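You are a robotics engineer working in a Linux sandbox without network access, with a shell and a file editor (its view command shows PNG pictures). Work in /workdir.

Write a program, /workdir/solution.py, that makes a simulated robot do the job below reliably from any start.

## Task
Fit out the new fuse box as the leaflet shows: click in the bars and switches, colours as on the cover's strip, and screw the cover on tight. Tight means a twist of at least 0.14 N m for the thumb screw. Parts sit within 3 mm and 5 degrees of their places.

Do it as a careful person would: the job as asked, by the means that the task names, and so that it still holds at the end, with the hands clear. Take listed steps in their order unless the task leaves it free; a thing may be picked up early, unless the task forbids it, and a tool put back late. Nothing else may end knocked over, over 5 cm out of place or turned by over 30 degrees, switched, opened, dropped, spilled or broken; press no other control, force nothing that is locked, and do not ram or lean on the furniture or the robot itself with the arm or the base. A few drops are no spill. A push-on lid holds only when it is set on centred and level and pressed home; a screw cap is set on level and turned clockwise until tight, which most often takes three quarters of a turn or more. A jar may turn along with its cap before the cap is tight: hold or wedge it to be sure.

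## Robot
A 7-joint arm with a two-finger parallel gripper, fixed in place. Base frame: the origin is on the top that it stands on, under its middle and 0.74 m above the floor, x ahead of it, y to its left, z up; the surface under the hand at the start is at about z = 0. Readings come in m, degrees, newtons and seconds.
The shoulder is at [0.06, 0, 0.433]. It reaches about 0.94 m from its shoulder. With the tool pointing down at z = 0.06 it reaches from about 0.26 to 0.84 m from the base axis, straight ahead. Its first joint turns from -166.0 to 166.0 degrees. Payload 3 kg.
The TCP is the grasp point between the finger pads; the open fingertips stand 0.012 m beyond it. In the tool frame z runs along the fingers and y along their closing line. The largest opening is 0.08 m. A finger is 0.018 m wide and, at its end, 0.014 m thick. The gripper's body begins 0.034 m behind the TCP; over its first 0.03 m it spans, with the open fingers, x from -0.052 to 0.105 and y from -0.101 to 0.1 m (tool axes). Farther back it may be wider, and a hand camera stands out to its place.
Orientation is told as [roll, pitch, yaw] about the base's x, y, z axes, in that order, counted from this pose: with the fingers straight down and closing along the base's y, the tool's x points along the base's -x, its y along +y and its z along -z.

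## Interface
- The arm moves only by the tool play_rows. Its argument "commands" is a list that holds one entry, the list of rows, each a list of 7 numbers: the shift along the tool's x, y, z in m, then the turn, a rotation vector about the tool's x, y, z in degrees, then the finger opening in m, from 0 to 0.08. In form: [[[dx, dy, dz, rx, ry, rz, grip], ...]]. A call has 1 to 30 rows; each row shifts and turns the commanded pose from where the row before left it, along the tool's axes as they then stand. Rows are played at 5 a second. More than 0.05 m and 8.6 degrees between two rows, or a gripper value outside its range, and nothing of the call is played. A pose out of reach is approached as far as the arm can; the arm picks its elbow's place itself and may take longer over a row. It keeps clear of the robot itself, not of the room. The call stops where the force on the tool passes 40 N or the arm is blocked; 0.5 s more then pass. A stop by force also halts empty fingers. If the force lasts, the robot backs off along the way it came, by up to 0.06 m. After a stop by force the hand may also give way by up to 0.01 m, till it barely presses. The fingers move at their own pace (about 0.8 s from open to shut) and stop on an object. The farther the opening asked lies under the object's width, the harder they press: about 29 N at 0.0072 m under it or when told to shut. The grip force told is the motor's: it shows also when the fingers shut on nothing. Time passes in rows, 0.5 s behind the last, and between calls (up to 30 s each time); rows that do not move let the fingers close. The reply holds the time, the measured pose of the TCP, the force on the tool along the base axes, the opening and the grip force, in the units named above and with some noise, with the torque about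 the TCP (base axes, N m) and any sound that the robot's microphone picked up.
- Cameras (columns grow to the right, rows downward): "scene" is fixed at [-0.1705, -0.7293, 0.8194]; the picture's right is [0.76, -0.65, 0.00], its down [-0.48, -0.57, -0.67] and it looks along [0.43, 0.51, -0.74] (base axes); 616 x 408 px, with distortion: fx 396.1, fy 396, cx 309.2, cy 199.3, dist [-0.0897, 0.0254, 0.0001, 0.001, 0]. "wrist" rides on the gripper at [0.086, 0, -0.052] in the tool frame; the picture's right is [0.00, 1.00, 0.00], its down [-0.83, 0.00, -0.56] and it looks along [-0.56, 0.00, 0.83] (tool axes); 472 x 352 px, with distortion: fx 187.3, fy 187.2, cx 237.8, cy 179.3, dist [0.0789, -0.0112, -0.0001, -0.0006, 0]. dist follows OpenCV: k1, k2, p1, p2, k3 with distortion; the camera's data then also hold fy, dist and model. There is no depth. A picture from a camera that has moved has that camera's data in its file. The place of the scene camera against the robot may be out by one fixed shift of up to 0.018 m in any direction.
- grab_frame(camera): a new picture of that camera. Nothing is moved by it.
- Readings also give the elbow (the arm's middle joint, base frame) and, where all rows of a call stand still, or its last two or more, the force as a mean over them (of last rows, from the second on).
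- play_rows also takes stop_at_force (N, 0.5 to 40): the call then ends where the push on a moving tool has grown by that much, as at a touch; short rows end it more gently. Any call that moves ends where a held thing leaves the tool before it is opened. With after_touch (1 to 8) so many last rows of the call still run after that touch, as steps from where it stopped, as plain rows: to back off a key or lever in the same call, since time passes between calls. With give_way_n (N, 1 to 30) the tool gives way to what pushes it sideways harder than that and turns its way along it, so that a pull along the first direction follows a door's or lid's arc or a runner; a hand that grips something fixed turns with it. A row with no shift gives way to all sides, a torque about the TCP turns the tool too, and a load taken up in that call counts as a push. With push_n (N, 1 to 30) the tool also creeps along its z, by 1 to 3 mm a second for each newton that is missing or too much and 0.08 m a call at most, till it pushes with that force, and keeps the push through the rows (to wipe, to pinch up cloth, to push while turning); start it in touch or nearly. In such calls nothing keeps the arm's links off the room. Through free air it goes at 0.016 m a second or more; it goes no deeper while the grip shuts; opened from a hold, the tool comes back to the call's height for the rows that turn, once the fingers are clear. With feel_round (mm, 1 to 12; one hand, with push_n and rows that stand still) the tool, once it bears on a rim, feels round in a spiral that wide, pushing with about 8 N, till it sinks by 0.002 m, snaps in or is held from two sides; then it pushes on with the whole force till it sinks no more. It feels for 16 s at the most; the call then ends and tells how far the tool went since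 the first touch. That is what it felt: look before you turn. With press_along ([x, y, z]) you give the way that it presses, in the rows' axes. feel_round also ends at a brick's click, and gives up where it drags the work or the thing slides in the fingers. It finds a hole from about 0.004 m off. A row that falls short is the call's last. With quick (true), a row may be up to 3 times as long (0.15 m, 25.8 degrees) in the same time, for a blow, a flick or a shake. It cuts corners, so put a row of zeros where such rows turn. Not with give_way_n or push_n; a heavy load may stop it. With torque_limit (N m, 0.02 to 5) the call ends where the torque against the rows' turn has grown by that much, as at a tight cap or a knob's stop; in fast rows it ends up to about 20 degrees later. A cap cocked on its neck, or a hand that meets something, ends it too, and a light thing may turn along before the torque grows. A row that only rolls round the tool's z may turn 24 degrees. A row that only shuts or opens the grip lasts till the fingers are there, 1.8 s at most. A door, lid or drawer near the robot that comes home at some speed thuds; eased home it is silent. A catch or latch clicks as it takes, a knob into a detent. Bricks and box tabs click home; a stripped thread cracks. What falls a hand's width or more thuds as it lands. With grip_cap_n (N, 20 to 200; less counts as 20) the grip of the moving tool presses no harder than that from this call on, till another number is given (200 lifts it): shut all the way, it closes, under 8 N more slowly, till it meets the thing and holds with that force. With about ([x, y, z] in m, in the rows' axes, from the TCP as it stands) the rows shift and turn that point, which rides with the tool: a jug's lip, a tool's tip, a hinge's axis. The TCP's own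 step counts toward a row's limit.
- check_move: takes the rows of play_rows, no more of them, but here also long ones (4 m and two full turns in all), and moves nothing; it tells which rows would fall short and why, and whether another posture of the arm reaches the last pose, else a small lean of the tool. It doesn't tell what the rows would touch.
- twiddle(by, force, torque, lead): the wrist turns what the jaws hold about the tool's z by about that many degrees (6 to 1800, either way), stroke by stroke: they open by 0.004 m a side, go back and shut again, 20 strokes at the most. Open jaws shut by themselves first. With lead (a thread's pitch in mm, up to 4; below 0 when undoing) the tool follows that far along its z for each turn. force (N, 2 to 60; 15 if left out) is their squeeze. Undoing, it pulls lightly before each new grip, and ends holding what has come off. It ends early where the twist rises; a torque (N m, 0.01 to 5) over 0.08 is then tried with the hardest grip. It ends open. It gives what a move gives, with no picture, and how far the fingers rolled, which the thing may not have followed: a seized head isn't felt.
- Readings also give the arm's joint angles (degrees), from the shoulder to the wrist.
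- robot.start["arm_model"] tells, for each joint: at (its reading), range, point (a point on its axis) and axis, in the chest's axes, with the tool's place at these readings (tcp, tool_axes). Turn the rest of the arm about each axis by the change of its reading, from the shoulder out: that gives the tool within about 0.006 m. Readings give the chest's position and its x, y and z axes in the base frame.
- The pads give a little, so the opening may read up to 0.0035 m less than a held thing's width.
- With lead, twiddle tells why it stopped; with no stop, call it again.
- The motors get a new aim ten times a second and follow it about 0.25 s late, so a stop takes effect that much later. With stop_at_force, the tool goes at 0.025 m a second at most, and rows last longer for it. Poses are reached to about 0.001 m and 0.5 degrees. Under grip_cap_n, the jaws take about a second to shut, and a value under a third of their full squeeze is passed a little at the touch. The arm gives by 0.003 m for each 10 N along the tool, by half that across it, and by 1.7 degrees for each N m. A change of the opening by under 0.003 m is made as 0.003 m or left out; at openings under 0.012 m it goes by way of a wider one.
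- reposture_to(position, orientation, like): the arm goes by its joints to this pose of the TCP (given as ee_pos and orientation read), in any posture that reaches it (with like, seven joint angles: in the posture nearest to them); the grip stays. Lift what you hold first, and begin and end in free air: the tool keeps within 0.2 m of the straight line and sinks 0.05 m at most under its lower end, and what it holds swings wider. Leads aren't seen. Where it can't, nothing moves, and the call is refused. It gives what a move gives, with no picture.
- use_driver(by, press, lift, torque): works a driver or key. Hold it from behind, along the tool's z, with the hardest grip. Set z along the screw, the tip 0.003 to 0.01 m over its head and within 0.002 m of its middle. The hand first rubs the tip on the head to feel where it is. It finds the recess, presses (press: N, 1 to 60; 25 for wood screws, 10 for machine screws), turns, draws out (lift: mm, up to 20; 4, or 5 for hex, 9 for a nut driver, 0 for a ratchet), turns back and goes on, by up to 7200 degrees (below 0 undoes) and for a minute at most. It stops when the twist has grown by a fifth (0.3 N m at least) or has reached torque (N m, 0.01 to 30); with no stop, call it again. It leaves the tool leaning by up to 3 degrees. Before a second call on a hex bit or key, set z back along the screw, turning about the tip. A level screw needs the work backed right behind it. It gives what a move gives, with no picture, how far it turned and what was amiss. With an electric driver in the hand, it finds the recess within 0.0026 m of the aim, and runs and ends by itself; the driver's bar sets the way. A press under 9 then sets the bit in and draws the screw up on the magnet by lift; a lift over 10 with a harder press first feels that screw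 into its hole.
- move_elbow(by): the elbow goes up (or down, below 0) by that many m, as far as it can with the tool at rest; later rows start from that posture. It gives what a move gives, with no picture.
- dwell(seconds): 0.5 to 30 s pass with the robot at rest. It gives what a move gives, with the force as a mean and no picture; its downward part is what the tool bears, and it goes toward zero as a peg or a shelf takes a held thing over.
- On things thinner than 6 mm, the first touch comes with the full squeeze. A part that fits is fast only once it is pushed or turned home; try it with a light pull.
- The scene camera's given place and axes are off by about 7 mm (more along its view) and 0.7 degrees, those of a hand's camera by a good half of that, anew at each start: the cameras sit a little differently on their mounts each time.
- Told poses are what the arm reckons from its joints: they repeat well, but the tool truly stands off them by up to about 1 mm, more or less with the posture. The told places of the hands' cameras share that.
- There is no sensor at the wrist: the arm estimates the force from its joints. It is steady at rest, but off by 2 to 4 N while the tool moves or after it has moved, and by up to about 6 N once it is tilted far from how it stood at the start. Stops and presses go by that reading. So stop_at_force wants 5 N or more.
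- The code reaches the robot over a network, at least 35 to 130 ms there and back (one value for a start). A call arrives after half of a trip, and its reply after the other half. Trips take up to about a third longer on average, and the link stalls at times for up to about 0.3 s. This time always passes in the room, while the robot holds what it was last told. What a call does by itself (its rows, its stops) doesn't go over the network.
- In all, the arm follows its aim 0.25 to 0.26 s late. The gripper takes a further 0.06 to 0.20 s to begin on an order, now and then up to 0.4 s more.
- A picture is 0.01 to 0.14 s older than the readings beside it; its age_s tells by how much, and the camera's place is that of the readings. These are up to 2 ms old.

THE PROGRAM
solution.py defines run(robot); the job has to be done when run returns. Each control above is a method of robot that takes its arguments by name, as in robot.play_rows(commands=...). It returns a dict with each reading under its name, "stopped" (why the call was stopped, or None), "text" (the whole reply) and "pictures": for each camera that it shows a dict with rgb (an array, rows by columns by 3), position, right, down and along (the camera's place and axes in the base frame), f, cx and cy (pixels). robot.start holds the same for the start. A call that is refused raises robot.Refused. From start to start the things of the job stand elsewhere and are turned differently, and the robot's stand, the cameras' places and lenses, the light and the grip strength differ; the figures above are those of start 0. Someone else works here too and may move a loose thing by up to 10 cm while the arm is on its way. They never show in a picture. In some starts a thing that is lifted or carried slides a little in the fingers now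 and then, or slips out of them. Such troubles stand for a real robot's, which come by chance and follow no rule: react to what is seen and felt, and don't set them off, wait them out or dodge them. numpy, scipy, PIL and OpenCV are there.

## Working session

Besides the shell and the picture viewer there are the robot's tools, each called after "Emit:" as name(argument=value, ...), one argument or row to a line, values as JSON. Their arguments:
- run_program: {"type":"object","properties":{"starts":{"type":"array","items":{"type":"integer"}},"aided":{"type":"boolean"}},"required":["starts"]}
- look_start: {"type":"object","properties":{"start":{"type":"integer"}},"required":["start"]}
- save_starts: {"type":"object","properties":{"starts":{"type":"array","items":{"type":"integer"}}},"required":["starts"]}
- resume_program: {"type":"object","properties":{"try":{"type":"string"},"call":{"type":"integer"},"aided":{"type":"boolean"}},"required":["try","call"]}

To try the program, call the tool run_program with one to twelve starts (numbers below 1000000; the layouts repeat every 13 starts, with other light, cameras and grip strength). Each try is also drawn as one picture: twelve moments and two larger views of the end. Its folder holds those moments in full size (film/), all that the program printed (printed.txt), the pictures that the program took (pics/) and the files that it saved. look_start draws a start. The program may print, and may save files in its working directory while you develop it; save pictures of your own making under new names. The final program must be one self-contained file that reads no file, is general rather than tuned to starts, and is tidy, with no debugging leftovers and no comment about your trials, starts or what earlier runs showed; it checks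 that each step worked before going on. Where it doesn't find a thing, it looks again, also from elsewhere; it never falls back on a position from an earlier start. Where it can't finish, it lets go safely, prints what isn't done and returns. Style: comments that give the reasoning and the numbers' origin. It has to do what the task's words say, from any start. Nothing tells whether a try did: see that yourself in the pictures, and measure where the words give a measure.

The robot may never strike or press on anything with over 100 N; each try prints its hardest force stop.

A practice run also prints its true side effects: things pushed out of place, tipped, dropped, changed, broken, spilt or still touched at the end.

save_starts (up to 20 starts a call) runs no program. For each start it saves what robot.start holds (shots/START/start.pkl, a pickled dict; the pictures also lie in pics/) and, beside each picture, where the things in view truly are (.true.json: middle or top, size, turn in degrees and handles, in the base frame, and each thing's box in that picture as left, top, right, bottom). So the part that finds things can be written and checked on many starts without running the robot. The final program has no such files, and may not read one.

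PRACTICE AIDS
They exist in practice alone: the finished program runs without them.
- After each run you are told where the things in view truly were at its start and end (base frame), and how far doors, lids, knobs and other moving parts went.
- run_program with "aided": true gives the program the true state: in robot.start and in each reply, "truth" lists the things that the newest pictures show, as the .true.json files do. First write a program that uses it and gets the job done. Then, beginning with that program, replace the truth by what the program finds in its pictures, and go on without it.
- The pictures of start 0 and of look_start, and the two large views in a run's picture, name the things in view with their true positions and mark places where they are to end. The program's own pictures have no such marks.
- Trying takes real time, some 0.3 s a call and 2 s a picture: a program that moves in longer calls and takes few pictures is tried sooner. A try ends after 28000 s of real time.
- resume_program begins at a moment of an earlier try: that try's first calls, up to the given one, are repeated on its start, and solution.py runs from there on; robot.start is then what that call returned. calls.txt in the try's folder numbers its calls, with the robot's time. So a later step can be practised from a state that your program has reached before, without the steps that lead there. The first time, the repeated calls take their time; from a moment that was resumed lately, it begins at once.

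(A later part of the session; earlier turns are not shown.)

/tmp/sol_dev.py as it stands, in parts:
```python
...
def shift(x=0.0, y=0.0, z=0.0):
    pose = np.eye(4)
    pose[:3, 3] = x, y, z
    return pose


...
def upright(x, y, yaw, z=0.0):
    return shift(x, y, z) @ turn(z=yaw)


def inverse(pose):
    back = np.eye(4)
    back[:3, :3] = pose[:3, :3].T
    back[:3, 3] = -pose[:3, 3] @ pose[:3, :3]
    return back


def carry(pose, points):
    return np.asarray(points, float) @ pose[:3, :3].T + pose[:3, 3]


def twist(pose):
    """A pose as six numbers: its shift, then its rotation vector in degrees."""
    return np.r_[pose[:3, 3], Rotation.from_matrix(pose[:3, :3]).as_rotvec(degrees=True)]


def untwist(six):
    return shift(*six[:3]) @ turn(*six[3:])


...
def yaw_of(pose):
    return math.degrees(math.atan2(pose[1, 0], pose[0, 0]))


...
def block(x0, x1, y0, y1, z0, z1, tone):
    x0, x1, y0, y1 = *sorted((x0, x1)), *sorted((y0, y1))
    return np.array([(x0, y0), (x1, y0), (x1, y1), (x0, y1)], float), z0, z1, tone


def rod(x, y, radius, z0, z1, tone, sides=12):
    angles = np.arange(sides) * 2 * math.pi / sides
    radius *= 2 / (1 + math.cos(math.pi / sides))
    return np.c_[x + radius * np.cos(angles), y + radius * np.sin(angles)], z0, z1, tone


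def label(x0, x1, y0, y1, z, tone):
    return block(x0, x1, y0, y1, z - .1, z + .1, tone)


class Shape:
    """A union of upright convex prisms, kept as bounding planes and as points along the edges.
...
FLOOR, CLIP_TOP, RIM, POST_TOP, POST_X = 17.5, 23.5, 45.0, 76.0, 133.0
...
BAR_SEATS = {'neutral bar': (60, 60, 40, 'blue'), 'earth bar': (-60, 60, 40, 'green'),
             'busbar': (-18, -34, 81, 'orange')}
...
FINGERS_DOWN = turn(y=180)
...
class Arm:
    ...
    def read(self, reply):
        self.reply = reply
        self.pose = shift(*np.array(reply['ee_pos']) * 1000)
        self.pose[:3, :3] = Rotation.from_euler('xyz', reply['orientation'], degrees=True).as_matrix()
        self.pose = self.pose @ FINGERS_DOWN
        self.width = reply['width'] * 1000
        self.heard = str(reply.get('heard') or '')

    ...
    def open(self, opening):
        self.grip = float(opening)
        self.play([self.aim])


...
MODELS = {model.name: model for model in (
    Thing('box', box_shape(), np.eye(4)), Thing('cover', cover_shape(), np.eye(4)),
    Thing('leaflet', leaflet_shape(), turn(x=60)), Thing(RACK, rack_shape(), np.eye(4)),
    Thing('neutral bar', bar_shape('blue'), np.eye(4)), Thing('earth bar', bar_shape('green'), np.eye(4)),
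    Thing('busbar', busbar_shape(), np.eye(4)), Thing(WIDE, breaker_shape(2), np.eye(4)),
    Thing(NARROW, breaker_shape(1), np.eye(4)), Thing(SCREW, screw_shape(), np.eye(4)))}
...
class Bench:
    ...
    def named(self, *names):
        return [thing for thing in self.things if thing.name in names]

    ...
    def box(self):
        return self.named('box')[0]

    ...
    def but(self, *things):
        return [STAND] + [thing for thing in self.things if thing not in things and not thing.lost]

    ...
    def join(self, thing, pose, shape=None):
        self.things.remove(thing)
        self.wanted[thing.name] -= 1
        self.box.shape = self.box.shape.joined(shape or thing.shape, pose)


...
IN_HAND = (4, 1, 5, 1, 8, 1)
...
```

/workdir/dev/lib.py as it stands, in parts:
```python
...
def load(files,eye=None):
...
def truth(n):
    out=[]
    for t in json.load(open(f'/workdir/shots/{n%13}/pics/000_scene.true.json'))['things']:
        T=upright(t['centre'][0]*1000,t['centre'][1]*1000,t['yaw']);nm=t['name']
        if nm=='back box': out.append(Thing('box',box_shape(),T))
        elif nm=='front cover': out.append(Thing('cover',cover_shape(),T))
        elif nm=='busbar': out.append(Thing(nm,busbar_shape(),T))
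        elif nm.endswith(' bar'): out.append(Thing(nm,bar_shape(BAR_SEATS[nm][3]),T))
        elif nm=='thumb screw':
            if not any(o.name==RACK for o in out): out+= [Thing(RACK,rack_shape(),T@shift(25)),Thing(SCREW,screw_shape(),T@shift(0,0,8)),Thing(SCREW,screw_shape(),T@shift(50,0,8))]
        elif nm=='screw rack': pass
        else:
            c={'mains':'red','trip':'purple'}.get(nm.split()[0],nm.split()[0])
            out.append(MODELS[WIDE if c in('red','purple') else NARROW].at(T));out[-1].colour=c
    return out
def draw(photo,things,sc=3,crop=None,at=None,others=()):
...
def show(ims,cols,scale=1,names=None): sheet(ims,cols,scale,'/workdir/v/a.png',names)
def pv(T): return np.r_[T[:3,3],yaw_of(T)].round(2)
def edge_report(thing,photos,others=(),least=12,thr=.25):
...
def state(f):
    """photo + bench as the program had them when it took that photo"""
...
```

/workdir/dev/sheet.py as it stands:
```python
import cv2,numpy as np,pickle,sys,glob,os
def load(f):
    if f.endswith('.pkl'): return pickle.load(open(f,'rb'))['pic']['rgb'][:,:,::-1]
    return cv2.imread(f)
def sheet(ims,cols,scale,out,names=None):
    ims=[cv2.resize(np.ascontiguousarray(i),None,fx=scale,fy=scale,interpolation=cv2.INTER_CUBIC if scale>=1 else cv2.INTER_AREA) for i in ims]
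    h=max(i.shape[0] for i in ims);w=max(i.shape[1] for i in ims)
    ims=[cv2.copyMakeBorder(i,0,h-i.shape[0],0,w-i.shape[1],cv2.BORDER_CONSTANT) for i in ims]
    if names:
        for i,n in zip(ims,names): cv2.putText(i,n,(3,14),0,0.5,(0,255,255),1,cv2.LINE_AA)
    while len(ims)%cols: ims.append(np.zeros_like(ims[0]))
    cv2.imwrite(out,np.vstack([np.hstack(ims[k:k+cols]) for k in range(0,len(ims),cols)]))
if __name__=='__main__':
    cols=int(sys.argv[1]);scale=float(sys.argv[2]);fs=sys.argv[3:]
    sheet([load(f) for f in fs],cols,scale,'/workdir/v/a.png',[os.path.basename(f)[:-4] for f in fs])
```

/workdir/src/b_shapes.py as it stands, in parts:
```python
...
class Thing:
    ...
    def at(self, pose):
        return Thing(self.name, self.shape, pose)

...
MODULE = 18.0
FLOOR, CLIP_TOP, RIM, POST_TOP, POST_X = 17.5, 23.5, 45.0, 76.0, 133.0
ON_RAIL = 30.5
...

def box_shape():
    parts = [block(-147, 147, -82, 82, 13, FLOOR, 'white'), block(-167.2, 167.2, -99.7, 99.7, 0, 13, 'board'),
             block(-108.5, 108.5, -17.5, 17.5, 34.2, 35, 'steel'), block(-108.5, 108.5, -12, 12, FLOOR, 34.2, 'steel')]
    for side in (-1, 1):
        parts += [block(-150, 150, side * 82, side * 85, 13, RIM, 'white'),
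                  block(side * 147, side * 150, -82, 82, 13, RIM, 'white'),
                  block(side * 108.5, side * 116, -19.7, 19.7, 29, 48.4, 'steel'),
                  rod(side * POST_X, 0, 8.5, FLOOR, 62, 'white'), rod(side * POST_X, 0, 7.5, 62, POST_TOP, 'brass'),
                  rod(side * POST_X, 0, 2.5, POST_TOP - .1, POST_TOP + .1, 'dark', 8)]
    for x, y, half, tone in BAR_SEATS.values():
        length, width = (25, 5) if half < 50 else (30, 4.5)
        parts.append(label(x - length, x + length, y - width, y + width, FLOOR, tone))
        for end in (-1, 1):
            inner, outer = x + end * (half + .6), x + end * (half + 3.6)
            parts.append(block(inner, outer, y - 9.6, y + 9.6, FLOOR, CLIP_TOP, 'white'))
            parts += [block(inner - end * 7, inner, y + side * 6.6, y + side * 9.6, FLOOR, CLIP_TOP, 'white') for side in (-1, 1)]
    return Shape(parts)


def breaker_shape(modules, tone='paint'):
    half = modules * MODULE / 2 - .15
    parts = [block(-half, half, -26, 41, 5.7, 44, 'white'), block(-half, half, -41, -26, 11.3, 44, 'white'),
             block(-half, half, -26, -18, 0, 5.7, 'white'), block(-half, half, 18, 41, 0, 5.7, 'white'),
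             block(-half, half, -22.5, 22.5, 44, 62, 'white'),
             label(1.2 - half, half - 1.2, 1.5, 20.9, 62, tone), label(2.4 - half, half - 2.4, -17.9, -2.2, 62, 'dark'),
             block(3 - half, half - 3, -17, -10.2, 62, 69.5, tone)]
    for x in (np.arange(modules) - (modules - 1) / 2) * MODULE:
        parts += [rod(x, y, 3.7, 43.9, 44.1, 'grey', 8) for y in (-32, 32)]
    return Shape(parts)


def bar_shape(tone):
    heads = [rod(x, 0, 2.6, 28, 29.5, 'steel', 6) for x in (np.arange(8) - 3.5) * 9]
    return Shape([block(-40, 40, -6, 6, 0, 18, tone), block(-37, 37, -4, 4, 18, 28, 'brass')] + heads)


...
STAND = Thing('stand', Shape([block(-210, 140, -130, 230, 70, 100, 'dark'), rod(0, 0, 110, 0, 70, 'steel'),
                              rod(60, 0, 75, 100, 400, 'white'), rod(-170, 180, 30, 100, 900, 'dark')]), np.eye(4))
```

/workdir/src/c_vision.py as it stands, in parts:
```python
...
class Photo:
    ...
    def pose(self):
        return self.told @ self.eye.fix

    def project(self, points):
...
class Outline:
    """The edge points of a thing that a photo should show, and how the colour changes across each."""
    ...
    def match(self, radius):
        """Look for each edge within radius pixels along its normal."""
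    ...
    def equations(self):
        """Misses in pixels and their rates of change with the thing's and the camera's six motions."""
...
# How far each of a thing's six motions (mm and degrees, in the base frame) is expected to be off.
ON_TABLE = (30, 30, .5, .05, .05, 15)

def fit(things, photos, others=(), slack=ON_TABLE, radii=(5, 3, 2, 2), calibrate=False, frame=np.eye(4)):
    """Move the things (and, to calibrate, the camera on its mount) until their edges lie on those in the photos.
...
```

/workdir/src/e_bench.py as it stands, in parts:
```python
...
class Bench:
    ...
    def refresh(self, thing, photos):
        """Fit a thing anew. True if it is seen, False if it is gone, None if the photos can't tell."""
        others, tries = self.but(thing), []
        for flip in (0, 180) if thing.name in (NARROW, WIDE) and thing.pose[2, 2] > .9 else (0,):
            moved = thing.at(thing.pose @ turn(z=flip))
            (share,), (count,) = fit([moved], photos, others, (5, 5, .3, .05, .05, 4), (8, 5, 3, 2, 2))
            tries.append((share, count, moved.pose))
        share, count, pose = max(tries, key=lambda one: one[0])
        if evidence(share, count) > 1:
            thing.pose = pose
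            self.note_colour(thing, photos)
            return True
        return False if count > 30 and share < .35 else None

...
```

View /workdir/v/a.png

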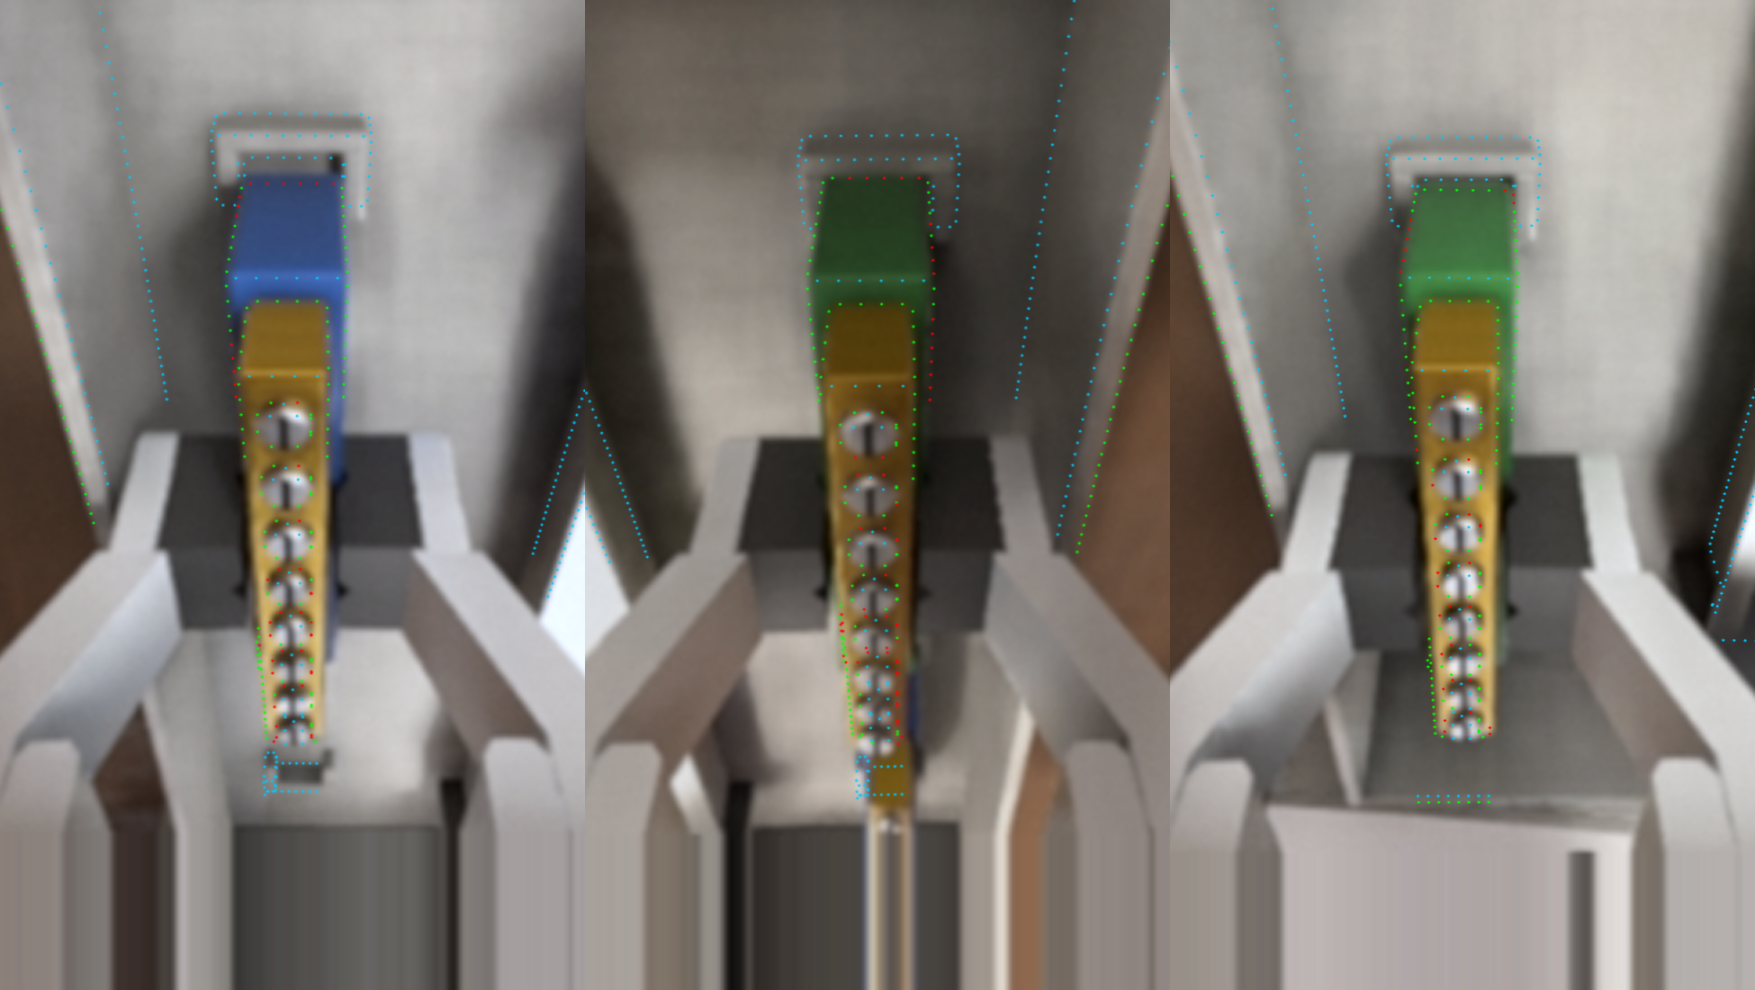

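```bash
cd /workdir && cat >> dev/lib.py <<'E'
def shapefit(build,par,obs,sig=1.0,radii=(4,3,3,2,2,2)):
    """obs: [thing, photos, others, slack(6, own axes)]; par: dict"""
    names=list(par);p0=np.array([par[k] for k in names],float);p=p0.copy();n=len(p);homes=[o[0].pose for o in obs];st=np.zeros((len(obs),6))
    for rad in radii:
        sh=build(**dict(zip(names,p)));D=[]
        for k in range(n):
            q=p.copy();q[k]+=1e-4;s2=build(**dict(zip(names,q)))
            if len(s2.points)!=len(sh.points): q[k]-=2e-4;s2=build(**dict(zip(names,q)))
            D.append((s2.points-sh.points)/(q[k]-p[k]))
        D=np.stack(D,-1);key={tuple(a.round(4))+tuple(t.round(2)):i for i,(a,t) in enumerate(zip(sh.points,sh.tangents))}
        rows=[];W=[];M=[];hit=[]
        for j,(t,phs,oth,slack) in enumerate(obs):
            t.shape=sh;h=[]
            for ph in phs:
                o=Outline(ph,t,oth,spacing=2)
                if not len(o.points): continue
                o.match(rad);m,a,_=o.equations();idx=[key[tuple(a_.round(4))+tuple(t_.round(2))] for a_,t_ in zip(o.points,o.tangents)]
                R=np.zeros((len(m),n+6*len(obs)));R[:,:n]=np.einsum('ij,ijk->ik',a[:,:3],D[idx]);R[:,n+6*j:n+6*j+6]=a
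                rows.append(R);W.append(o.weights);M.append(m);h+=list((o.found&(abs(o.offsets)<1))[o.strong])
            hit.append(np.mean(h) if h else 0)
        R=np.concatenate(rows);W=np.concatenate(W);M=np.concatenate(M);K=np.r_[np.full(n,1/sig**2),np.concatenate([1/np.array(o[3],float)**2 for o in obs])];x0=np.r_[p-p0,st.ravel()];d=np.zeros(len(K))
        for _ in range(5):
            w=W/(1+((M+R@d)/max(.4,rad/4))**2);A=R.T@(R*w[:,None])+np.diag(K);d=-np.linalg.solve(A,R.T@(w*M)+K*x0)
        p+=d[:n];st+=d[n:].reshape(-1,6)
        for o,hm,s in zip(obs,homes,st): o[0].pose=hm@untwist(s)
    sd=np.sqrt(np.diag(np.linalg.inv(A)))
    print(' '.join(f'{k}={v:.2f}({s:.2f})' for k,v,s in zip(names,p,sd)));print('hit',np.round(hit,2));return st
E
ls runs/005_start11 runs/006_start11 runs/009_start11 | tr '\n' ' '
cat > dev/t15.py <<'E'
from lib import *
R='/workdir/runs/011_start11/'
def build(L,W,H,l,w,h,pitch,r,top,tone='blue'):
    return Shape([block(-L,L,-W,W,0,H,tone),block(-l,l,-w,w,H,h,'brass')]+[rod(x,0,r,h,top,'steel',8) for x in (np.arange(8)-3.5)*pitch])
ph,b=state(R+'p0054.pkl');eye=ph.eye
for nm,tone,tab,held in (('neutral bar','blue',54,((60,23.6),(63,23.6))),('earth bar','green',74,((80,22.2),(83,22.2),(145,22.7),(148,22.7)))):
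    obs=[]
    for f in sorted(glob.glob(R+'p*.pkl')):
        k=int(f[-8:-4])
        if k<46: continue
        ph,b=state(f);b.box.shape=MODELS['box'].shape
        if k<=tab or k==139 and nm=='earth bar':
            t=b.named(nm)[0];obs.append([t,[ph],b.but(t),(3,3,.5,.2,.2,2)])
        for kk,z in held:
            if k==kk:
                t=b.named(nm)[0];t.pose=ph.tool@FINGERS_DOWN@shift(z=-z);obs.append([t,[ph],b.but(t),(1.5,1,.7,.5,.7,.5)])
    st=shapefit(lambda **k:build(tone=tone,**k),dict(L=40,W=6,H=18,l=37,w=4,h=28,pitch=9,r=2.6,top=29.5),obs);print(st)
E
cd dev; python t15.py
```

```text
runs/005_start11: box00.pkl box01.pkl box02.pkl box03.pkl box04.pkl box05.pkl box06.pkl box07.pkl box08.pkl box09.pkl box10.pkl box11.pkl box12.pkl box13.pkl brk00.pkl brk01.pkl brk02.pkl brk03.pkl brk04.pkl brk05.pkl brk06.pkl brk07.pkl brk08.pkl brk09.pkl calls.txt cov00.pkl cov01.pkl cov02.pkl cov03.pkl cov04.pkl cov05.pkl film film.png pics printed.txt sm00.pkl sm01.pkl sm02.pkl sm03.pkl sm04.pkl sm05.pkl sm06.pkl sm07.pkl sm08.pkl sm09.pkl sm10.pkl solution.py  runs/006_start11: calls.txt film film.png g0.pkl g1.pkl g10.pkl g2.pkl g3.pkl g4.pkl g5.pkl g6.pkl g7.pkl g8.pkl g9.pkl pics printed.txt solution.py  runs/009_start11: calls.txt film film.png hblu.pkl hgre.pkl hmai.pkl htri.pkl hyel.pkl iblu.pkl igre.pkl imai.pkl itri.pkl iyel.pkl jblu.pkl jgre.pkl jmai.pkl jtri.pkl jyel.pkl pics printed.txt solution.py L=40.43(0.23) W=6.06(0.06) H=19.77(0.26) l=36.79(0.25) w=4.09(0.05) h=28.84(0.26) pitch=9.13(0.06) r=2.38(0.09) top=29.12(0.23)
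hit [0.9  0.86 0.54 0.67 0.61]
[[ 1.1   1.27  0.07 -0.02  0.    0.5 ]
 [ 1.13 -0.28  0.03 -0.03 -0.01  0.3 ]
 [-0.81 -1.2   0.25 -0.05 -0.    0.23]
 [ 1.03  0.46 -0.39  0.14  0.28 -0.23]
 [ 0.81  0.46 -0.28  0.16  0.33 -0.24]]
L=40.28(0.19) W=5.87(0.04) H=19.77(0.22) l=37.46(0.19) w=4.05(0.04) h=29.43(0.23) pitch=8.87(0.05) r=2.37(0.05) top=29.58(0.21)
hit [0.83 0.   0.91 0.74 1.   0.78 0.64 0.6  0.8  0.79 0.73]
[[-0.38 -1.43 -0.06  0.02 -0.02  0.56]
 [ 0.    0.    0.    0.    0.    0.  ]
 [-0.22  1.33  0.01 -0.08 -0.    0.29]
 [ 1.97 -0.97  0.1  -0.    0.01 -0.15]
 [ 2.26 -0.34  0.2  -0.    0.02  0.14]
 [ 0.98 -0.32  0.17  0.07 -0.03 -0.33]
 [-0.78  0.6   0.02 -0.4   1.14 -0.11]
 [-0.84  0.77  0.03 -0.35  1.15  0.17]
 [-3.03 -0.79  0.2  -0.03  0.01  0.76]
 [-0.48  0.75 -0.66  0.11 -0.83  0.16]
 [-1.37  0.65 -0.26  0.08 -0.45  0.02]]
```

```bash
cd /workdir && python - <<'E'
p='src/b_shapes.py';s=open(p).read()
s=s.replace("rod(x, 0, 2.6, 28, 29.5, 'steel', 6)","rod(x, 0, 2.4, 29, 29.4, 'steel', 8)").replace("block(-40, 40, -6, 6, 0, 18, tone), block(-37, 37, -4, 4, 18, 28, 'brass')","block(-40, 40, -6, 6, 0, 20, tone), block(-37, 37, -4, 4, 20, 29, 'brass')")
open(p,'w').write(s)
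import json
for n in range(13):
    T=json.load(open(f'shots/{n}/pics/000_scene.true.json'))['things']
    print(n,[(t['name'][:5],t['centre'][2]) for t in T if t['name'] in('back box','front cover','busbar','earth bar','mains switch','thumb screw','screw rack')])
print([t for t in T if t['name'] in('back box','front cover','busbar','earth bar','thumb screw','screw rack','green breaker')])
E
cat > dev/t15.py <<'E'
from lib import *
R='/workdir/runs/011_start11/'
ph=load([f for f in sorted(glob.glob(R+'p*.pkl')) if int(f[-8:-4])<=30])
_,b=state(R+'p0046.pkl');b.box.shape=MODELS['box'].shape;fix=_.eye.fix
print(pv(truth(11)[0].pose),[pv(t.pose) for t in truth(11) if t.name in('box','cover')])
for sl in (.5,.02):
    ph[0].eye.fix=fix;T=[t.at(upright(*t.pose[:2,3],yaw_of(t.pose))) for t in b.named('box','cover')]
    for k in range(3): r=fit(T,ph,[STAND],(30,30,sl,.05,.05,15),radii=(4,3,2,2,2),calibrate=True)
    print(sl,r,twist(ph[0].eye.fix),[pv(t.pose) for t in T])
edge_report(T[0],ph,T[1:],thr=.4,least=25)
E
cd dev; python t15.py
```

```text
0 [('back ', 0.038), ('front', 0.025), ('busba', 0.012), ('earth', 0.015), ('thumb', 0.023)]
1 [('back ', 0.038), ('front', 0.025), ('busba', 0.012), ('earth', 0.015), ('thumb', 0.023)]
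2 [('back ', 0.038), ('front', 0.025), ('busba', 0.012), ('earth', 0.015), ('thumb', 0.023)]
3 [('back ', 0.038), ('front', 0.025), ('busba', 0.012), ('earth', 0.015), ('thumb', 0.023)]
4 [('back ', 0.038), ('front', 0.025), ('busba', 0.012), ('earth', 0.015), ('thumb', 0.023)]
5 [('back ', 0.038), ('front', 0.025), ('busba', 0.012), ('earth', 0.015), ('thumb', 0.023)]
6 [('back ', 0.038), ('front', 0.025), ('busba', 0.012), ('earth', 0.015), ('thumb', 0.023)]
7 [('back ', 0.038), ('front', 0.025), ('busba', 0.012), ('earth', 0.015), ('thumb', 0.023)]
8 [('back ', 0.038), ('front', 0.025), ('busba', 0.012), ('earth', 0.015), ('thumb', 0.023)]
9 [('back ', 0.038), ('front', 0.025), ('busba', 0.012), ('earth', 0.015), ('thumb', 0.023)]
10 [('back ', 0.038), ('front', 0.025), ('busba', 0.012), ('earth', 0.015), ('thumb', 0.023)]
11 [('back ', 0.038), ('front', 0.025), ('busba', 0.012), ('earth', 0.015), ('thumb', 0.023)]
12 [('back ', 0.038), ('front', 0.025), ('busba', 0.012), ('earth', 0.015), ('thumb', 0.023)]
[{'name': 'back box', 'centre': [0.345, 0.247, 0.038], 'size': [0.335, 0.2, 0.076], 'yaw': 4.0, 'tilt': 0, 'foot_top_z': [0.0, 0.076], 'box': [137, 168, 325, 280]}, {'name': 'front cover', 'centre': [-0.03, 0.273, 0.025], 'size': [0.3, 0.17, 0.05], 'yaw': -6.0, 'tilt': 0, 'foot_top_z': [0.0, 0.05], 'box': [83, 126, 186, 206]}, {'name': 'busbar', 'centre': [0.336, 0.425, 0.012], 'size': [0.162, 0.012, 0.023], 'yaw': -15.0, 'tilt': 0, 'foot_top_z': [0.0, 0.023], 'box': [252, 162, 302, 198]}, {'name': 'earth bar', 'centre': [0.199, 0.415, 0.015], 'size': [0.08, 0.012, 0.03], 'yaw': 19.0, 'tilt': 0, 'foot_top_z': [0.0, 0.03], 'box': [211, 155, 244, 172]}, {'name': 'thumb screw', 'centre': [0.481, 0.437, 0.023], 'size': [0.022, 0.022, 0.029], 'yaw': -23.0, 'tilt': 0, 'foot_top_z':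 [0.008, 0.037], 'box': [329, 184, 339, 193]}]
[338. 251.   0.   5.] [array([338., 251.,   0.,   5.]), array([-20., 281.,   0.,  -8.])]
0.5 (array([0.92, 0.96]), array([2840., 1992.])) [ 3.63  2.12  5.13  0.16 -0.14  0.02] [array([338.32, 250.7 ,   1.39,   5.07]), array([-19.93, 280.29,   0.25,  -7.65])]
0.02 (array([0.92, 0.96]), array([2837., 1997.])) [ 3.4   1.17  6.01  0.09 -0.11  0.02] [array([338.22, 250.71,   0.03,   5.1 ]), array([-19.63, 280.09,  -0.02,  -7.64])]
bias toward dark px 0.059
[  0.  -82.   17.5] t [1. 0. 0.] n 316 - move [-0.   -0.55  0.06] fit 0.71
[  0.  -99.7  13. ] t [1. 0. 0.] n 656 - move [ 0.   -0.04 -0.91] fit 0.69
[-0.  99.7 13. ] t [-1.  0.  0.] n 393 - move [ 0.   -0.29 -0.71] fit 0.43
[-0.  99.7  0. ] t [-1.  0.  0.] n 73 - move [ 0.   -0.52  0.05] fit 0.45
[-167.2   -0.    13. ] t [ 0. -1.  0.] n 233 - move [ 0.12 -0.   -0.6 ] fit 0.61
[-167.2   -0.     0. ] t [ 0. -1.  0.] n 99 - move [ 0.55 -0.   -1.02] fit 0.44
[  0.  -17.5  35. ] t [1. 0. 0.] n 558 - move [0.   0.01 0.42] fit 0.46
[-0.  17.5 35. ] t [-1.  0.  0.] n 519 - move [0.   0.19 0.56] fit 0.72
[-147.    0.   45.] t [0. 1. 0.] n 364 - move [0.01 0.   0.53] fit 0.33
[-150.    0.   13.] t [ 0. -1.  0.] n 99 S move [-0.24  0.    1.04] fit 0.88
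[-116.    -0.    48.4] t [ 0. -1.  0.] n 95 - move [0.42 0.   0.72] fit 0.84
[-116.   -0.   29.] t [ 0. -1.  0.] n 29 - move [ 0.46 -0.   -0.12] fit 0.11
[-128.68    7.49   39.75] t [0. 0. 1.] n 42 - move [-0.42 -0.43 -0.  ] fit 0.43
[ 0. 82. 45.] t [1. 0. 0.] n 662 - move [-0.    3.01  0.05] fit 0.77
[ 0. 85. 13.] t [-1.  0.  0.] n 143 S move [ 0.   -0.56  0.55] fit 0.52
[60.  55.  17.6] t [1. 0. 0.] n 132 S move [ 0.   -0.37  0.59] fit 0.78
[ 63.6 -34.   23.5] t [ 0. -1.  0.] n 27 - move [-0.16 -0.   -0.81] fit 0.66
[147.    0.   17.5] t [0. 1. 0.] n 224 - move [ 1.51 -0.   -1.43] fit 0.3
[ 0.  82.  17.5] t [-1.  0.  0.] n 283 - move [0.   0.53 0.04] fit 0.3
[167.2   0.   13. ] t [0. 1. 0.] n 296 - move [-0.15 -0.   -1.79] fit 0.69
[108.5   0.   35. ] t [0. 1. 0.] n 78 - move [ 0.61  0.   -0.99] fit 0.26
[  0. -85.  45.] t [1. 0. 0.] n 681 - move [ 0.   -0.55  0.66] fit 0.5
[150.   0.  45.] t [0. 1. 0.] n 389 S move [0.36 0.   0.64] fit 0.7
[147.   0.  45.] t [ 0. -1.  0.] n 384 - move [-0.24  0.   -0.44] fit 0.62
[147.  82.  29.] t [0. 0. 1.] n 27 - move [ 0.69 -0.06  0.  ] fit 0.52
[108.5  -0.   48.4] t [ 0. -1.  0.] n 97 - move [0.16 0.   0.7 ] fit 0.76
[-147.     0.    17.5] t [ 0. -1.  0.] n 126 - move [0.1  0.   1.64] fit 0.44
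[-108.5   -0.    35. ] t [ 0. -1.  0.] n 48 - move [-0.59 -0.   -0.13] fit 0.12
[137.32  -7.49  39.75] t [0. 0. 1.] n 30 - move [ 0.7  -0.08 -0.  ] fit 0.78
[  0.  -99.7   0. ] t [1. 0. 0.] n 388 - move [-0.    0.8   1.85] fit 0.63
[  0.  -12.   17.5] t [1. 0. 0.] n 169 - move [-0.    0.81 -1.44] fit 0.65
[  0. -85.  13.] t [1. 0. 0.] n 359 S move [ 0.   -0.14  1.65] fit 0.82
[140.49  -4.32  39.75] t [0. 0. 1.] n 28 - move [-0.44  0.58 -0.  ] fit 0.69
```

```bash
cd /workdir && cat > dev/t15.py <<'E'
from lib import *
def build(bl,bw,bh,L,W,t,RIM,FLOOR,rt,rw,s0,s1,sw,st,PT,px,pr,pb,CT,ck,lz,ly,by):
    parts = [block(t-L, L-t, t-W, W-t, bh, FLOOR, 'white'), block(-bl, bl, -bw, bw, 0, bh, 'board'),
             block(-s0, s0, -rw, rw, rt-.8, rt, 'steel'), block(-s0, s0, -12, 12, FLOOR, rt-.8, 'steel')]
    for side in (-1, 1):
        parts += [block(-L, L, side * (W-t), side * W, bh, RIM, 'white'),
                  block(side * (L-t), side * L, t-W, W-t, bh, RIM, 'white'),
                  block(side * s0, side * s1, -sw, sw, 29, st, 'steel'),
                  rod(side * px, 0, pb, FLOOR, 62, 'white'), rod(side * px, 0, pr, 62, PT, 'brass'),
                  rod(side * px, 0, 2.5, PT - .1, PT + .1, 'dark', 8)]
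    for x, y, half, tone in BAR_SEATS.values():
        y=ly if y>0 else by
        length, width = (25, 5) if half < 50 else (30, 4.5)
        parts.append(label(x - length, x + length, y - width, y + width, FLOOR+lz, tone))
        for end in (-1, 1):
            inner, outer = x + end * (half + .6), x + end * (half + ck)
            parts.append(block(inner, outer, y - 6-ck, y + 6+ck, FLOOR, CT, 'white'))
            parts += [block(inner - end * 7, inner, y + side * 6.6, y + side * (6+ck), FLOOR, CT, 'white') for side in (-1, 1)]
    return Shape(parts)
par=dict(bl=167.5,bw=100,bh=12.5,L=150,W=85,t=3,RIM=45,FLOOR=17.5,rt=35.2,rw=17.5,s0=108.5,s1=116,sw=19.7,st=48.6,PT=76,px=133,pr=7.5,pb=8.5,CT=23.5,ck=3.6,lz=.1,ly=60,by=-34)
sets=[]
R='/workdir/runs/011_start11/'
_,b=state(R+'p0046.pkl')
ph=load([f for f in sorted(glob.glob(R+'p*.pkl')) if int(f[-8:-4])<=63]);ph[0].eye.fix=_.eye.fix;sets.append((ph,truth(11)))
ph=load(sorted(glob.glob('/workdir/runs/005_start11/box*.pkl')));ph[0].eye.fix=_.eye.fix;sets.append((ph,truth(11)))
F=pickle.load(open('fits010.pkl','rb'))
for n in (13,15,16,18,20,23):
    ph=load(sorted(glob.glob(f'/workdir/runs/010_start{n}/*.pkl')));ph[0].eye.fix=F[n][0];sets.append((ph,truth(n)))
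for it in range(3):
    sh=build(**par);obs=[]
    for ph,T in sets:
        box=[t for t in T if t.name=='box'][0];box.shape=sh
        fit([box],ph,[t for t in T if t is not box]+[STAND],(30,30,.02,.02,.02,15),radii=(4,3,2,2),calibrate=True)
        obs.append([box,ph,[t for t in T if t is not box]+[STAND],(1,1,.02,.02,.02,1)])
    shapefit(build,par,obs,sig=.7,radii=(3,2,2));par=dict(zip(par,shapefit.p))
E
sed -i 's/^    sd=np.sqrt(np.diag(np.linalg.inv(A)))/    sd=np.sqrt(np.diag(np.linalg.inv(A)));shapefit.p=p/' dev/lib.py; cd dev; time python t15.py
```

```text
Traceback (most recent call last):
  File "/workdir/dev/t15.py", line 28, in <module>
    ph=load(sorted(glob.glob(f'/workdir/runs/010_start{n}/*.pkl')));ph[0].eye.fix=F[n][0];sets.append((ph,truth(n)))
  File "/workdir/dev/lib.py", line 13, in load
    d['pose']=shift(*np.array(d['ee'])*1000);d['pose'][:3,:3]=Rotation.from_euler('xyz',d['ori'],degrees=True).as_matrix();d['pose']=d['pose']@FINGERS_DOWN;d['width']*=1000
                              ~^^^^^^
KeyError: 'ee'

real	0m0.907s
user	0m0.918s
sys	0m0.131s
```

```bash
cd /workdir/dev; sed -i "s#010_start{n}/\*.pkl#010_start{n}/[rf]*[0-9].pkl#" t15.py; time python t15.py
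```

```text
bl=167.14(0.04) bw=99.46(0.04) bh=12.99(0.08) L=149.97(0.02) W=84.87(0.02) t=2.75(0.02) RIM=45.20(0.03) FLOOR=17.93(0.07) rt=35.26(0.08) rw=17.64(0.03) s0=108.73(0.06) s1=115.56(0.06) sw=19.66(0.08) st=48.81(0.09) PT=75.61(0.08) px=132.96(0.03) pr=7.82(0.03) pb=8.04(0.03) CT=21.93(0.10) ck=3.18(0.07) lz=-0.44(0.09) ly=60.17(0.03) by=-33.89(0.03)
hit [0.91 0.97 0.92 0.89 0.89 0.93 0.9  0.91]
bl=167.10(0.04) bw=99.43(0.04) bh=13.09(0.08) L=149.95(0.02) W=84.85(0.02) t=2.75(0.02) RIM=45.28(0.03) FLOOR=18.08(0.07) rt=35.32(0.08) rw=17.63(0.03) s0=108.73(0.06) s1=115.55(0.06) sw=19.66(0.08) st=48.87(0.08) PT=75.64(0.08) px=132.95(0.03) pr=7.82(0.03) pb=8.02(0.03) CT=21.47(0.11) ck=2.86(0.08) lz=-0.44(0.70) ly=60.29(0.08) by=-34.34(0.12)
hit [0.91 0.96 0.91 0.87 0.86 0.91 0.88 0.88]
bl=167.08(0.04) bw=99.43(0.04) bh=13.16(0.08) L=149.94(0.02) W=84.84(0.02) t=2.75(0.02) RIM=45.35(0.03) FLOOR=18.16(0.07) rt=35.39(0.08) rw=17.63(0.03) s0=108.72(0.06) s1=115.55(0.06) sw=19.67(0.08) st=48.94(0.08) PT=75.71(0.08) px=132.94(0.03) pr=7.81(0.03) pb=8.02(0.03) CT=21.15(0.12) ck=2.60(0.08) lz=-0.44(0.70) ly=60.46(0.08) by=-34.42(0.13)
hit [0.91 0.96 0.91 0.87 0.86 0.92 0.88 0.88]
real	0m57.889s
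user	1m46.439s
sys	0m2.847s
```

```bash
cd /workdir && python - <<'E'
p='src/b_shapes.py';s=open(p).read()
a=s.index("def box_shape");b=s.index("def breaker_shape")
s=s[:a]+'''def box_shape():
    parts = [block(-147.3, 147.3, -82.3, 82.3, 13, FLOOR, 'white'), block(-167.1, 167.1, -99.5, 99.5, 0, 13, 'board'),
             block(-108.7, 108.7, -17.6, 17.6, 34.4, 35.2, 'steel'), block(-108.7, 108.7, -12, 12, FLOOR, 34.4, 'steel')]
    for side in (-1, 1):
        parts += [block(-150, 150, side * 82.3, side * 84.9, 13, RIM, 'white'),
                  block(side * 147.3, side * 150, -82.3, 82.3, 13, RIM, 'white'),
                  block(side * 108.7, side * 115.6, -19.7, 19.7, 29, 48.8, 'steel'),
                  rod(side * POST_X, 0, 8, FLOOR, 62, 'white'), rod(side * POST_X, 0, 7.8, 62, POST_TOP, 'brass'),
                  rod(side * POST_X, 0, 2.5, POST_TOP - .1, POST_TOP + .1, 'dark', 8)]
    for x, y, half, tone in BAR_SEATS.values():
        length, width = (25, 5) if half < 50 else (30, 4.5)
        parts.append(label(x - length, x + length, y - width, y + width, FLOOR, tone))
        for end in (-1, 1):
            inner, outer = x + end * (half + .6), x + end * (half + 3.2)
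            parts.append(block(inner, outer, y - 9.2, y + 9.2, FLOOR, CLIP_TOP, 'white'))
            parts += [block(inner - end * 7, inner, y + side * 6.6, y + side * 9.2, FLOOR, CLIP_TOP, 'white') for side in (-1, 1)]
    return Shape(parts)


'''+s[b:]
s=s.replace("17.5, 23.5, 45.0, 76.0, 133.0","17.5, 22.5, 45.0, 76.0, 133.0")
open(p,'w').write(s)
p='src/c_vision.py';s=open(p).read()
s=s.replace("ON_TABLE = (30, 30, .5, .05, .05, 15)","ON_TABLE = (30, 30, .02, .02, .02, 15)")
open(p,'w').write(s)
p='src/e_bench.py';s=open(p).read()
s=s.replace("(5, 5, .3, .05, .05, 4)","(5, 5, .02, .02, .02, 4)")
open(p,'w').write(s)
E
cat > dev/t14.py <<'E'
from lib import *
R='/workdir/runs/011_start11/'
ph=load([f for f in sorted(glob.glob(R+'p*.pkl')) if int(f[-8:-4])<=30])
_,b=state(R+'p0046.pkl');b.box.shape=MODELS['box'].shape;ph[0].eye.fix=_.eye.fix
T=[t.at(upright(*t.pose[:2,3],yaw_of(t.pose))) for t in b.named('box','cover')]
for k in range(2): fit(T,ph,[STAND],radii=(4,3,2,2,2),calibrate=True)
fix=ph[0].eye.fix;print(twist(fix),pv(T[0].pose))
ims=[]
for f,nm in (('p0060','neutral bar'),('p0063','neutral bar'),('p0080','earth bar'),('p0083','earth bar'),('p0132','earth bar'),('p0145','earth bar'),('p0148','earth bar')):
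    ph,b=state(f'/workdir/runs/011_start11/{f}.pkl');ph.eye.fix=fix
    t=b.named(nm)[0];t.shape=MODELS[nm].shape;b.box.shape=MODELS['box'].shape;b.box.pose=T[0].pose
    t.pose=ph.tool@FINGERS_DOWN@shift(z=-22.5)
    r=fit([t],[ph],b.but(t),IN_HAND,(8,5,3,2,2),frame=ph.tool)
    r2=fit([b.box],[ph],b.but(b.box),(5,5,.02,.05,.05,4),(8,5,3,2,2))
    print(f,r[0],r2[0],twist(inverse(ph.tool@FINGERS_DOWN)@t.pose),pv(b.box.pose),pv(inverse(b.box.pose)@t.pose))
    if f in('p0063','p0083','p0148'): ims.append(draw(ph,[t,b.box],sc=4,crop=(650,1100),at=t.middle))
show(ims,3,.7)
E
cd dev && python t14.py
```

```text
[ 3.37  1.18  5.99  0.09 -0.1   0.03] [338.22 250.77   0.02   5.1 ]
p0060 [0.82] [0.89] [  1.19   0.33 -22.21  -0.2   -0.7    0.  ] [337.91 250.12   0.04   5.12] [  59.15   59.53  110.22 -179.74]
p0063 [0.77] [0.87] [ -1.78   0.29 -21.01  -0.64  -0.08   0.2 ] [337.82 250.43   0.03   5.06] [  60.57   59.52   27.71 -179.45]
p0080 [0.81] [0.93] [ -0.5    0.22 -20.86  -0.83  -0.89  -0.27] [338.45 251.16   0.03   5.04] [-62.06  58.06 109.34   0.08]
p0083 [0.8] [0.96] [ -2.86   0.81 -19.86   0.29  -0.13  -0.41] [338.57 251.73   0.03   5.12] [-63.55  59.29  27.35  -0.62]
p0132 [0.66] [0.78] [ -1.11  -0.16 -22.23  -1.1    0.18  -0.62] [338.36 250.61   0.03   5.28] [-80.65 150.03 106.11 -30.17]
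p0145 [0.57] [0.89] [  1.65   0.64 -22.73   0.06  -4.66   0.43] [337.77 250.5    0.03   5.13] [ -62.57   58.99  108.94 -179.78]
p0148 [0.79] [1.] [ -0.38   0.19 -24.5   -0.24  -0.44  -0.19] [337.87 250.61   0.04   5.2 ] [-59.14  60.18  26.73 179.51]
```

View /workdir/v/a.png

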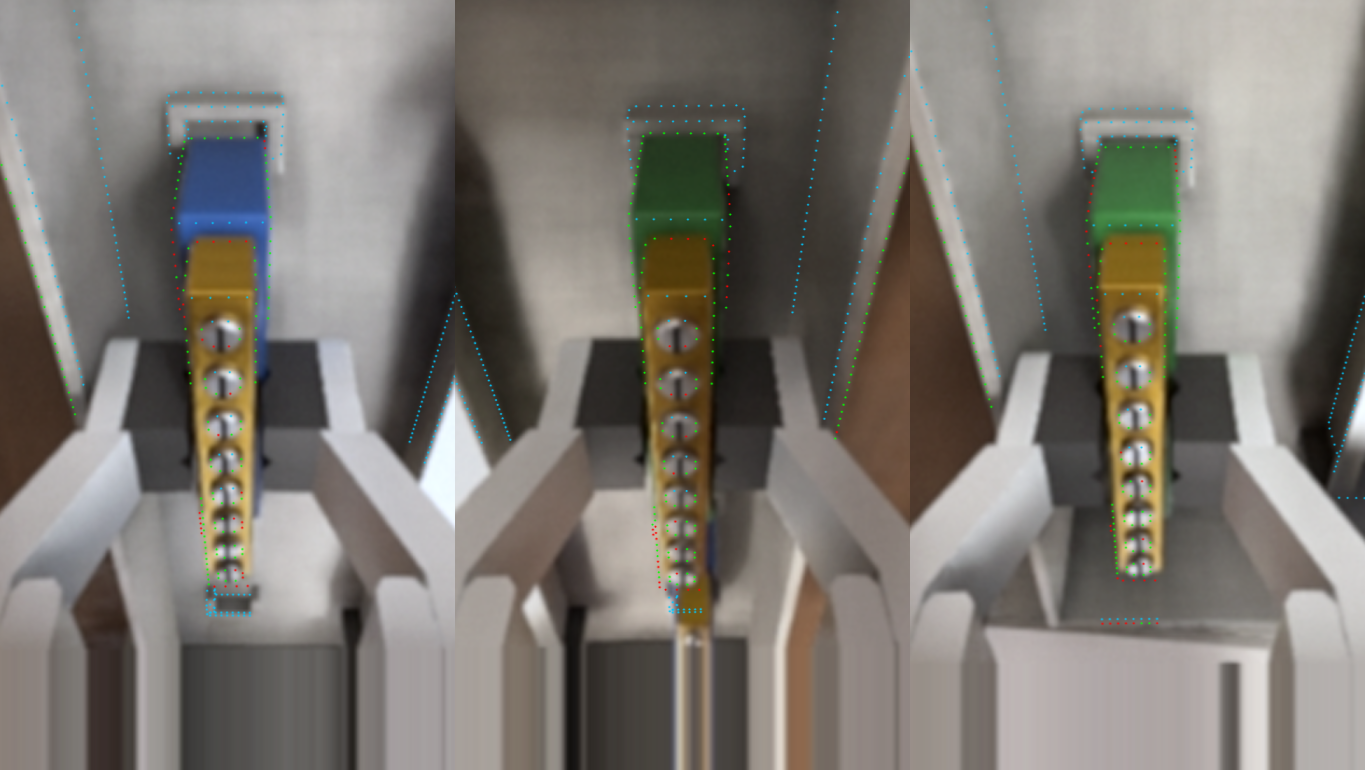

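```bash
cd /workdir/dev && cat > t16.py <<'E'
from lib import *
R='/workdir/runs/011_start11/'
fix=untwist([3.37,1.18,5.99,.09,-.1,.03])
def nohead(tone): return Shape([block(-40, 40, -6, 6, 0, 20, tone), block(-37, 37, -4, 4, 20, 29, 'brass')])
ims=[]
for f,nm in (('p0060','neutral bar'),('p0063','neutral bar'),('p0080','earth bar'),('p0083','earth bar'),('p0145','earth bar'),('p0148','earth bar')):
    ph,b=state(R+f+'.pkl');ph.eye.fix=fix
    t=b.named(nm)[0];b.box.shape=MODELS['box'].shape
    for sh in (MODELS[nm].shape,nohead(MODELS[nm].shape.tone)):
        o=[]
        for x in (-2,0,2):
            t.shape=sh;t.pose=ph.tool@FINGERS_DOWN@shift(x,z=-22.5)
            r=fit([t],[ph],b.but(t),IN_HAND,(8,5,3,2,2),frame=ph.tool)
            o.append(f'{r[0][0]:.2f} {twist(inverse(ph.tool@FINGERS_DOWN)@t.pose)[[0,2,4]]}')
        print(f,*o)
    # central column profile
    us=ph.project(carry(t.pose,(40,0,10)))[0]
    ims.append(cv2.resize(np.ascontiguousarray((ph.image[100:350,int(us)-30:int(us)+30,::-1]*215).clip(0,255).astype(np.uint8)),None,fx=4,fy=4,interpolation=cv2.INTER_CUBIC))
show(ims,6,1)
E
python t16.py
```

```text
p0060 0.82 [  0.89 -22.11  -0.77] 0.82 [  1.21 -22.21  -0.71] 0.83 [  1.33 -22.25  -0.67]
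p0060 0.90 [  0.19 -24.26   0.17] 0.90 [  0.21 -24.28   0.16] 0.90 [  0.25 -24.31   0.14]
p0063 0.75 [ -1.8  -20.99  -0.06] 0.75 [ -1.76 -21.01  -0.08] 0.79 [  1.01 -22.14  -0.55]
p0063 0.85 [ -0.07 -24.02   0.13] 0.86 [ -0.02 -24.11   0.15] 0.87 [ -0.   -24.11   0.15]
p0080 0.71 [ -0.74 -23.78   1.04] 0.81 [ -0.5  -20.86  -0.89] 0.83 [  0.01 -20.97  -0.6 ]
p0080 0.98 [ -0.49 -23.31  -0.06] 0.94 [ -0.48 -23.33  -0.05] 0.99 [ -0.46 -23.32  -0.09]
p0083 0.54 [ -1.8  -23.07   1.77] 0.80 [ -2.82 -19.88  -0.16] 0.80 [ -2.8  -19.88  -0.16]
p0083 0.78 [ -1.43 -22.7    0.46] 0.77 [ -1.33 -22.76   0.41] 0.77 [ -1.3  -22.78   0.4 ]
p0145 0.81 [  0.61 -24.98  -0.96] 0.59 [  1.75 -22.72  -4.62] 0.63 [  5.03 -22.91   0.64]
p0145 0.88 [  0.62 -27.6   -0.34] 0.86 [  1.23 -24.17  -4.39] 0.76 [  1.64 -23.5   -2.46]
p0148 0.72 [ -3.46 -23.07   0.34] 0.80 [ -0.43 -24.47  -0.42] 0.72 [  6.94 -23.7    0.06]
p0148 0.84 [ -1.93 -26.12   0.87] 0.84 [ -1.88 -26.17   0.87] 0.78 [  0.57 -27.18   0.26]
```

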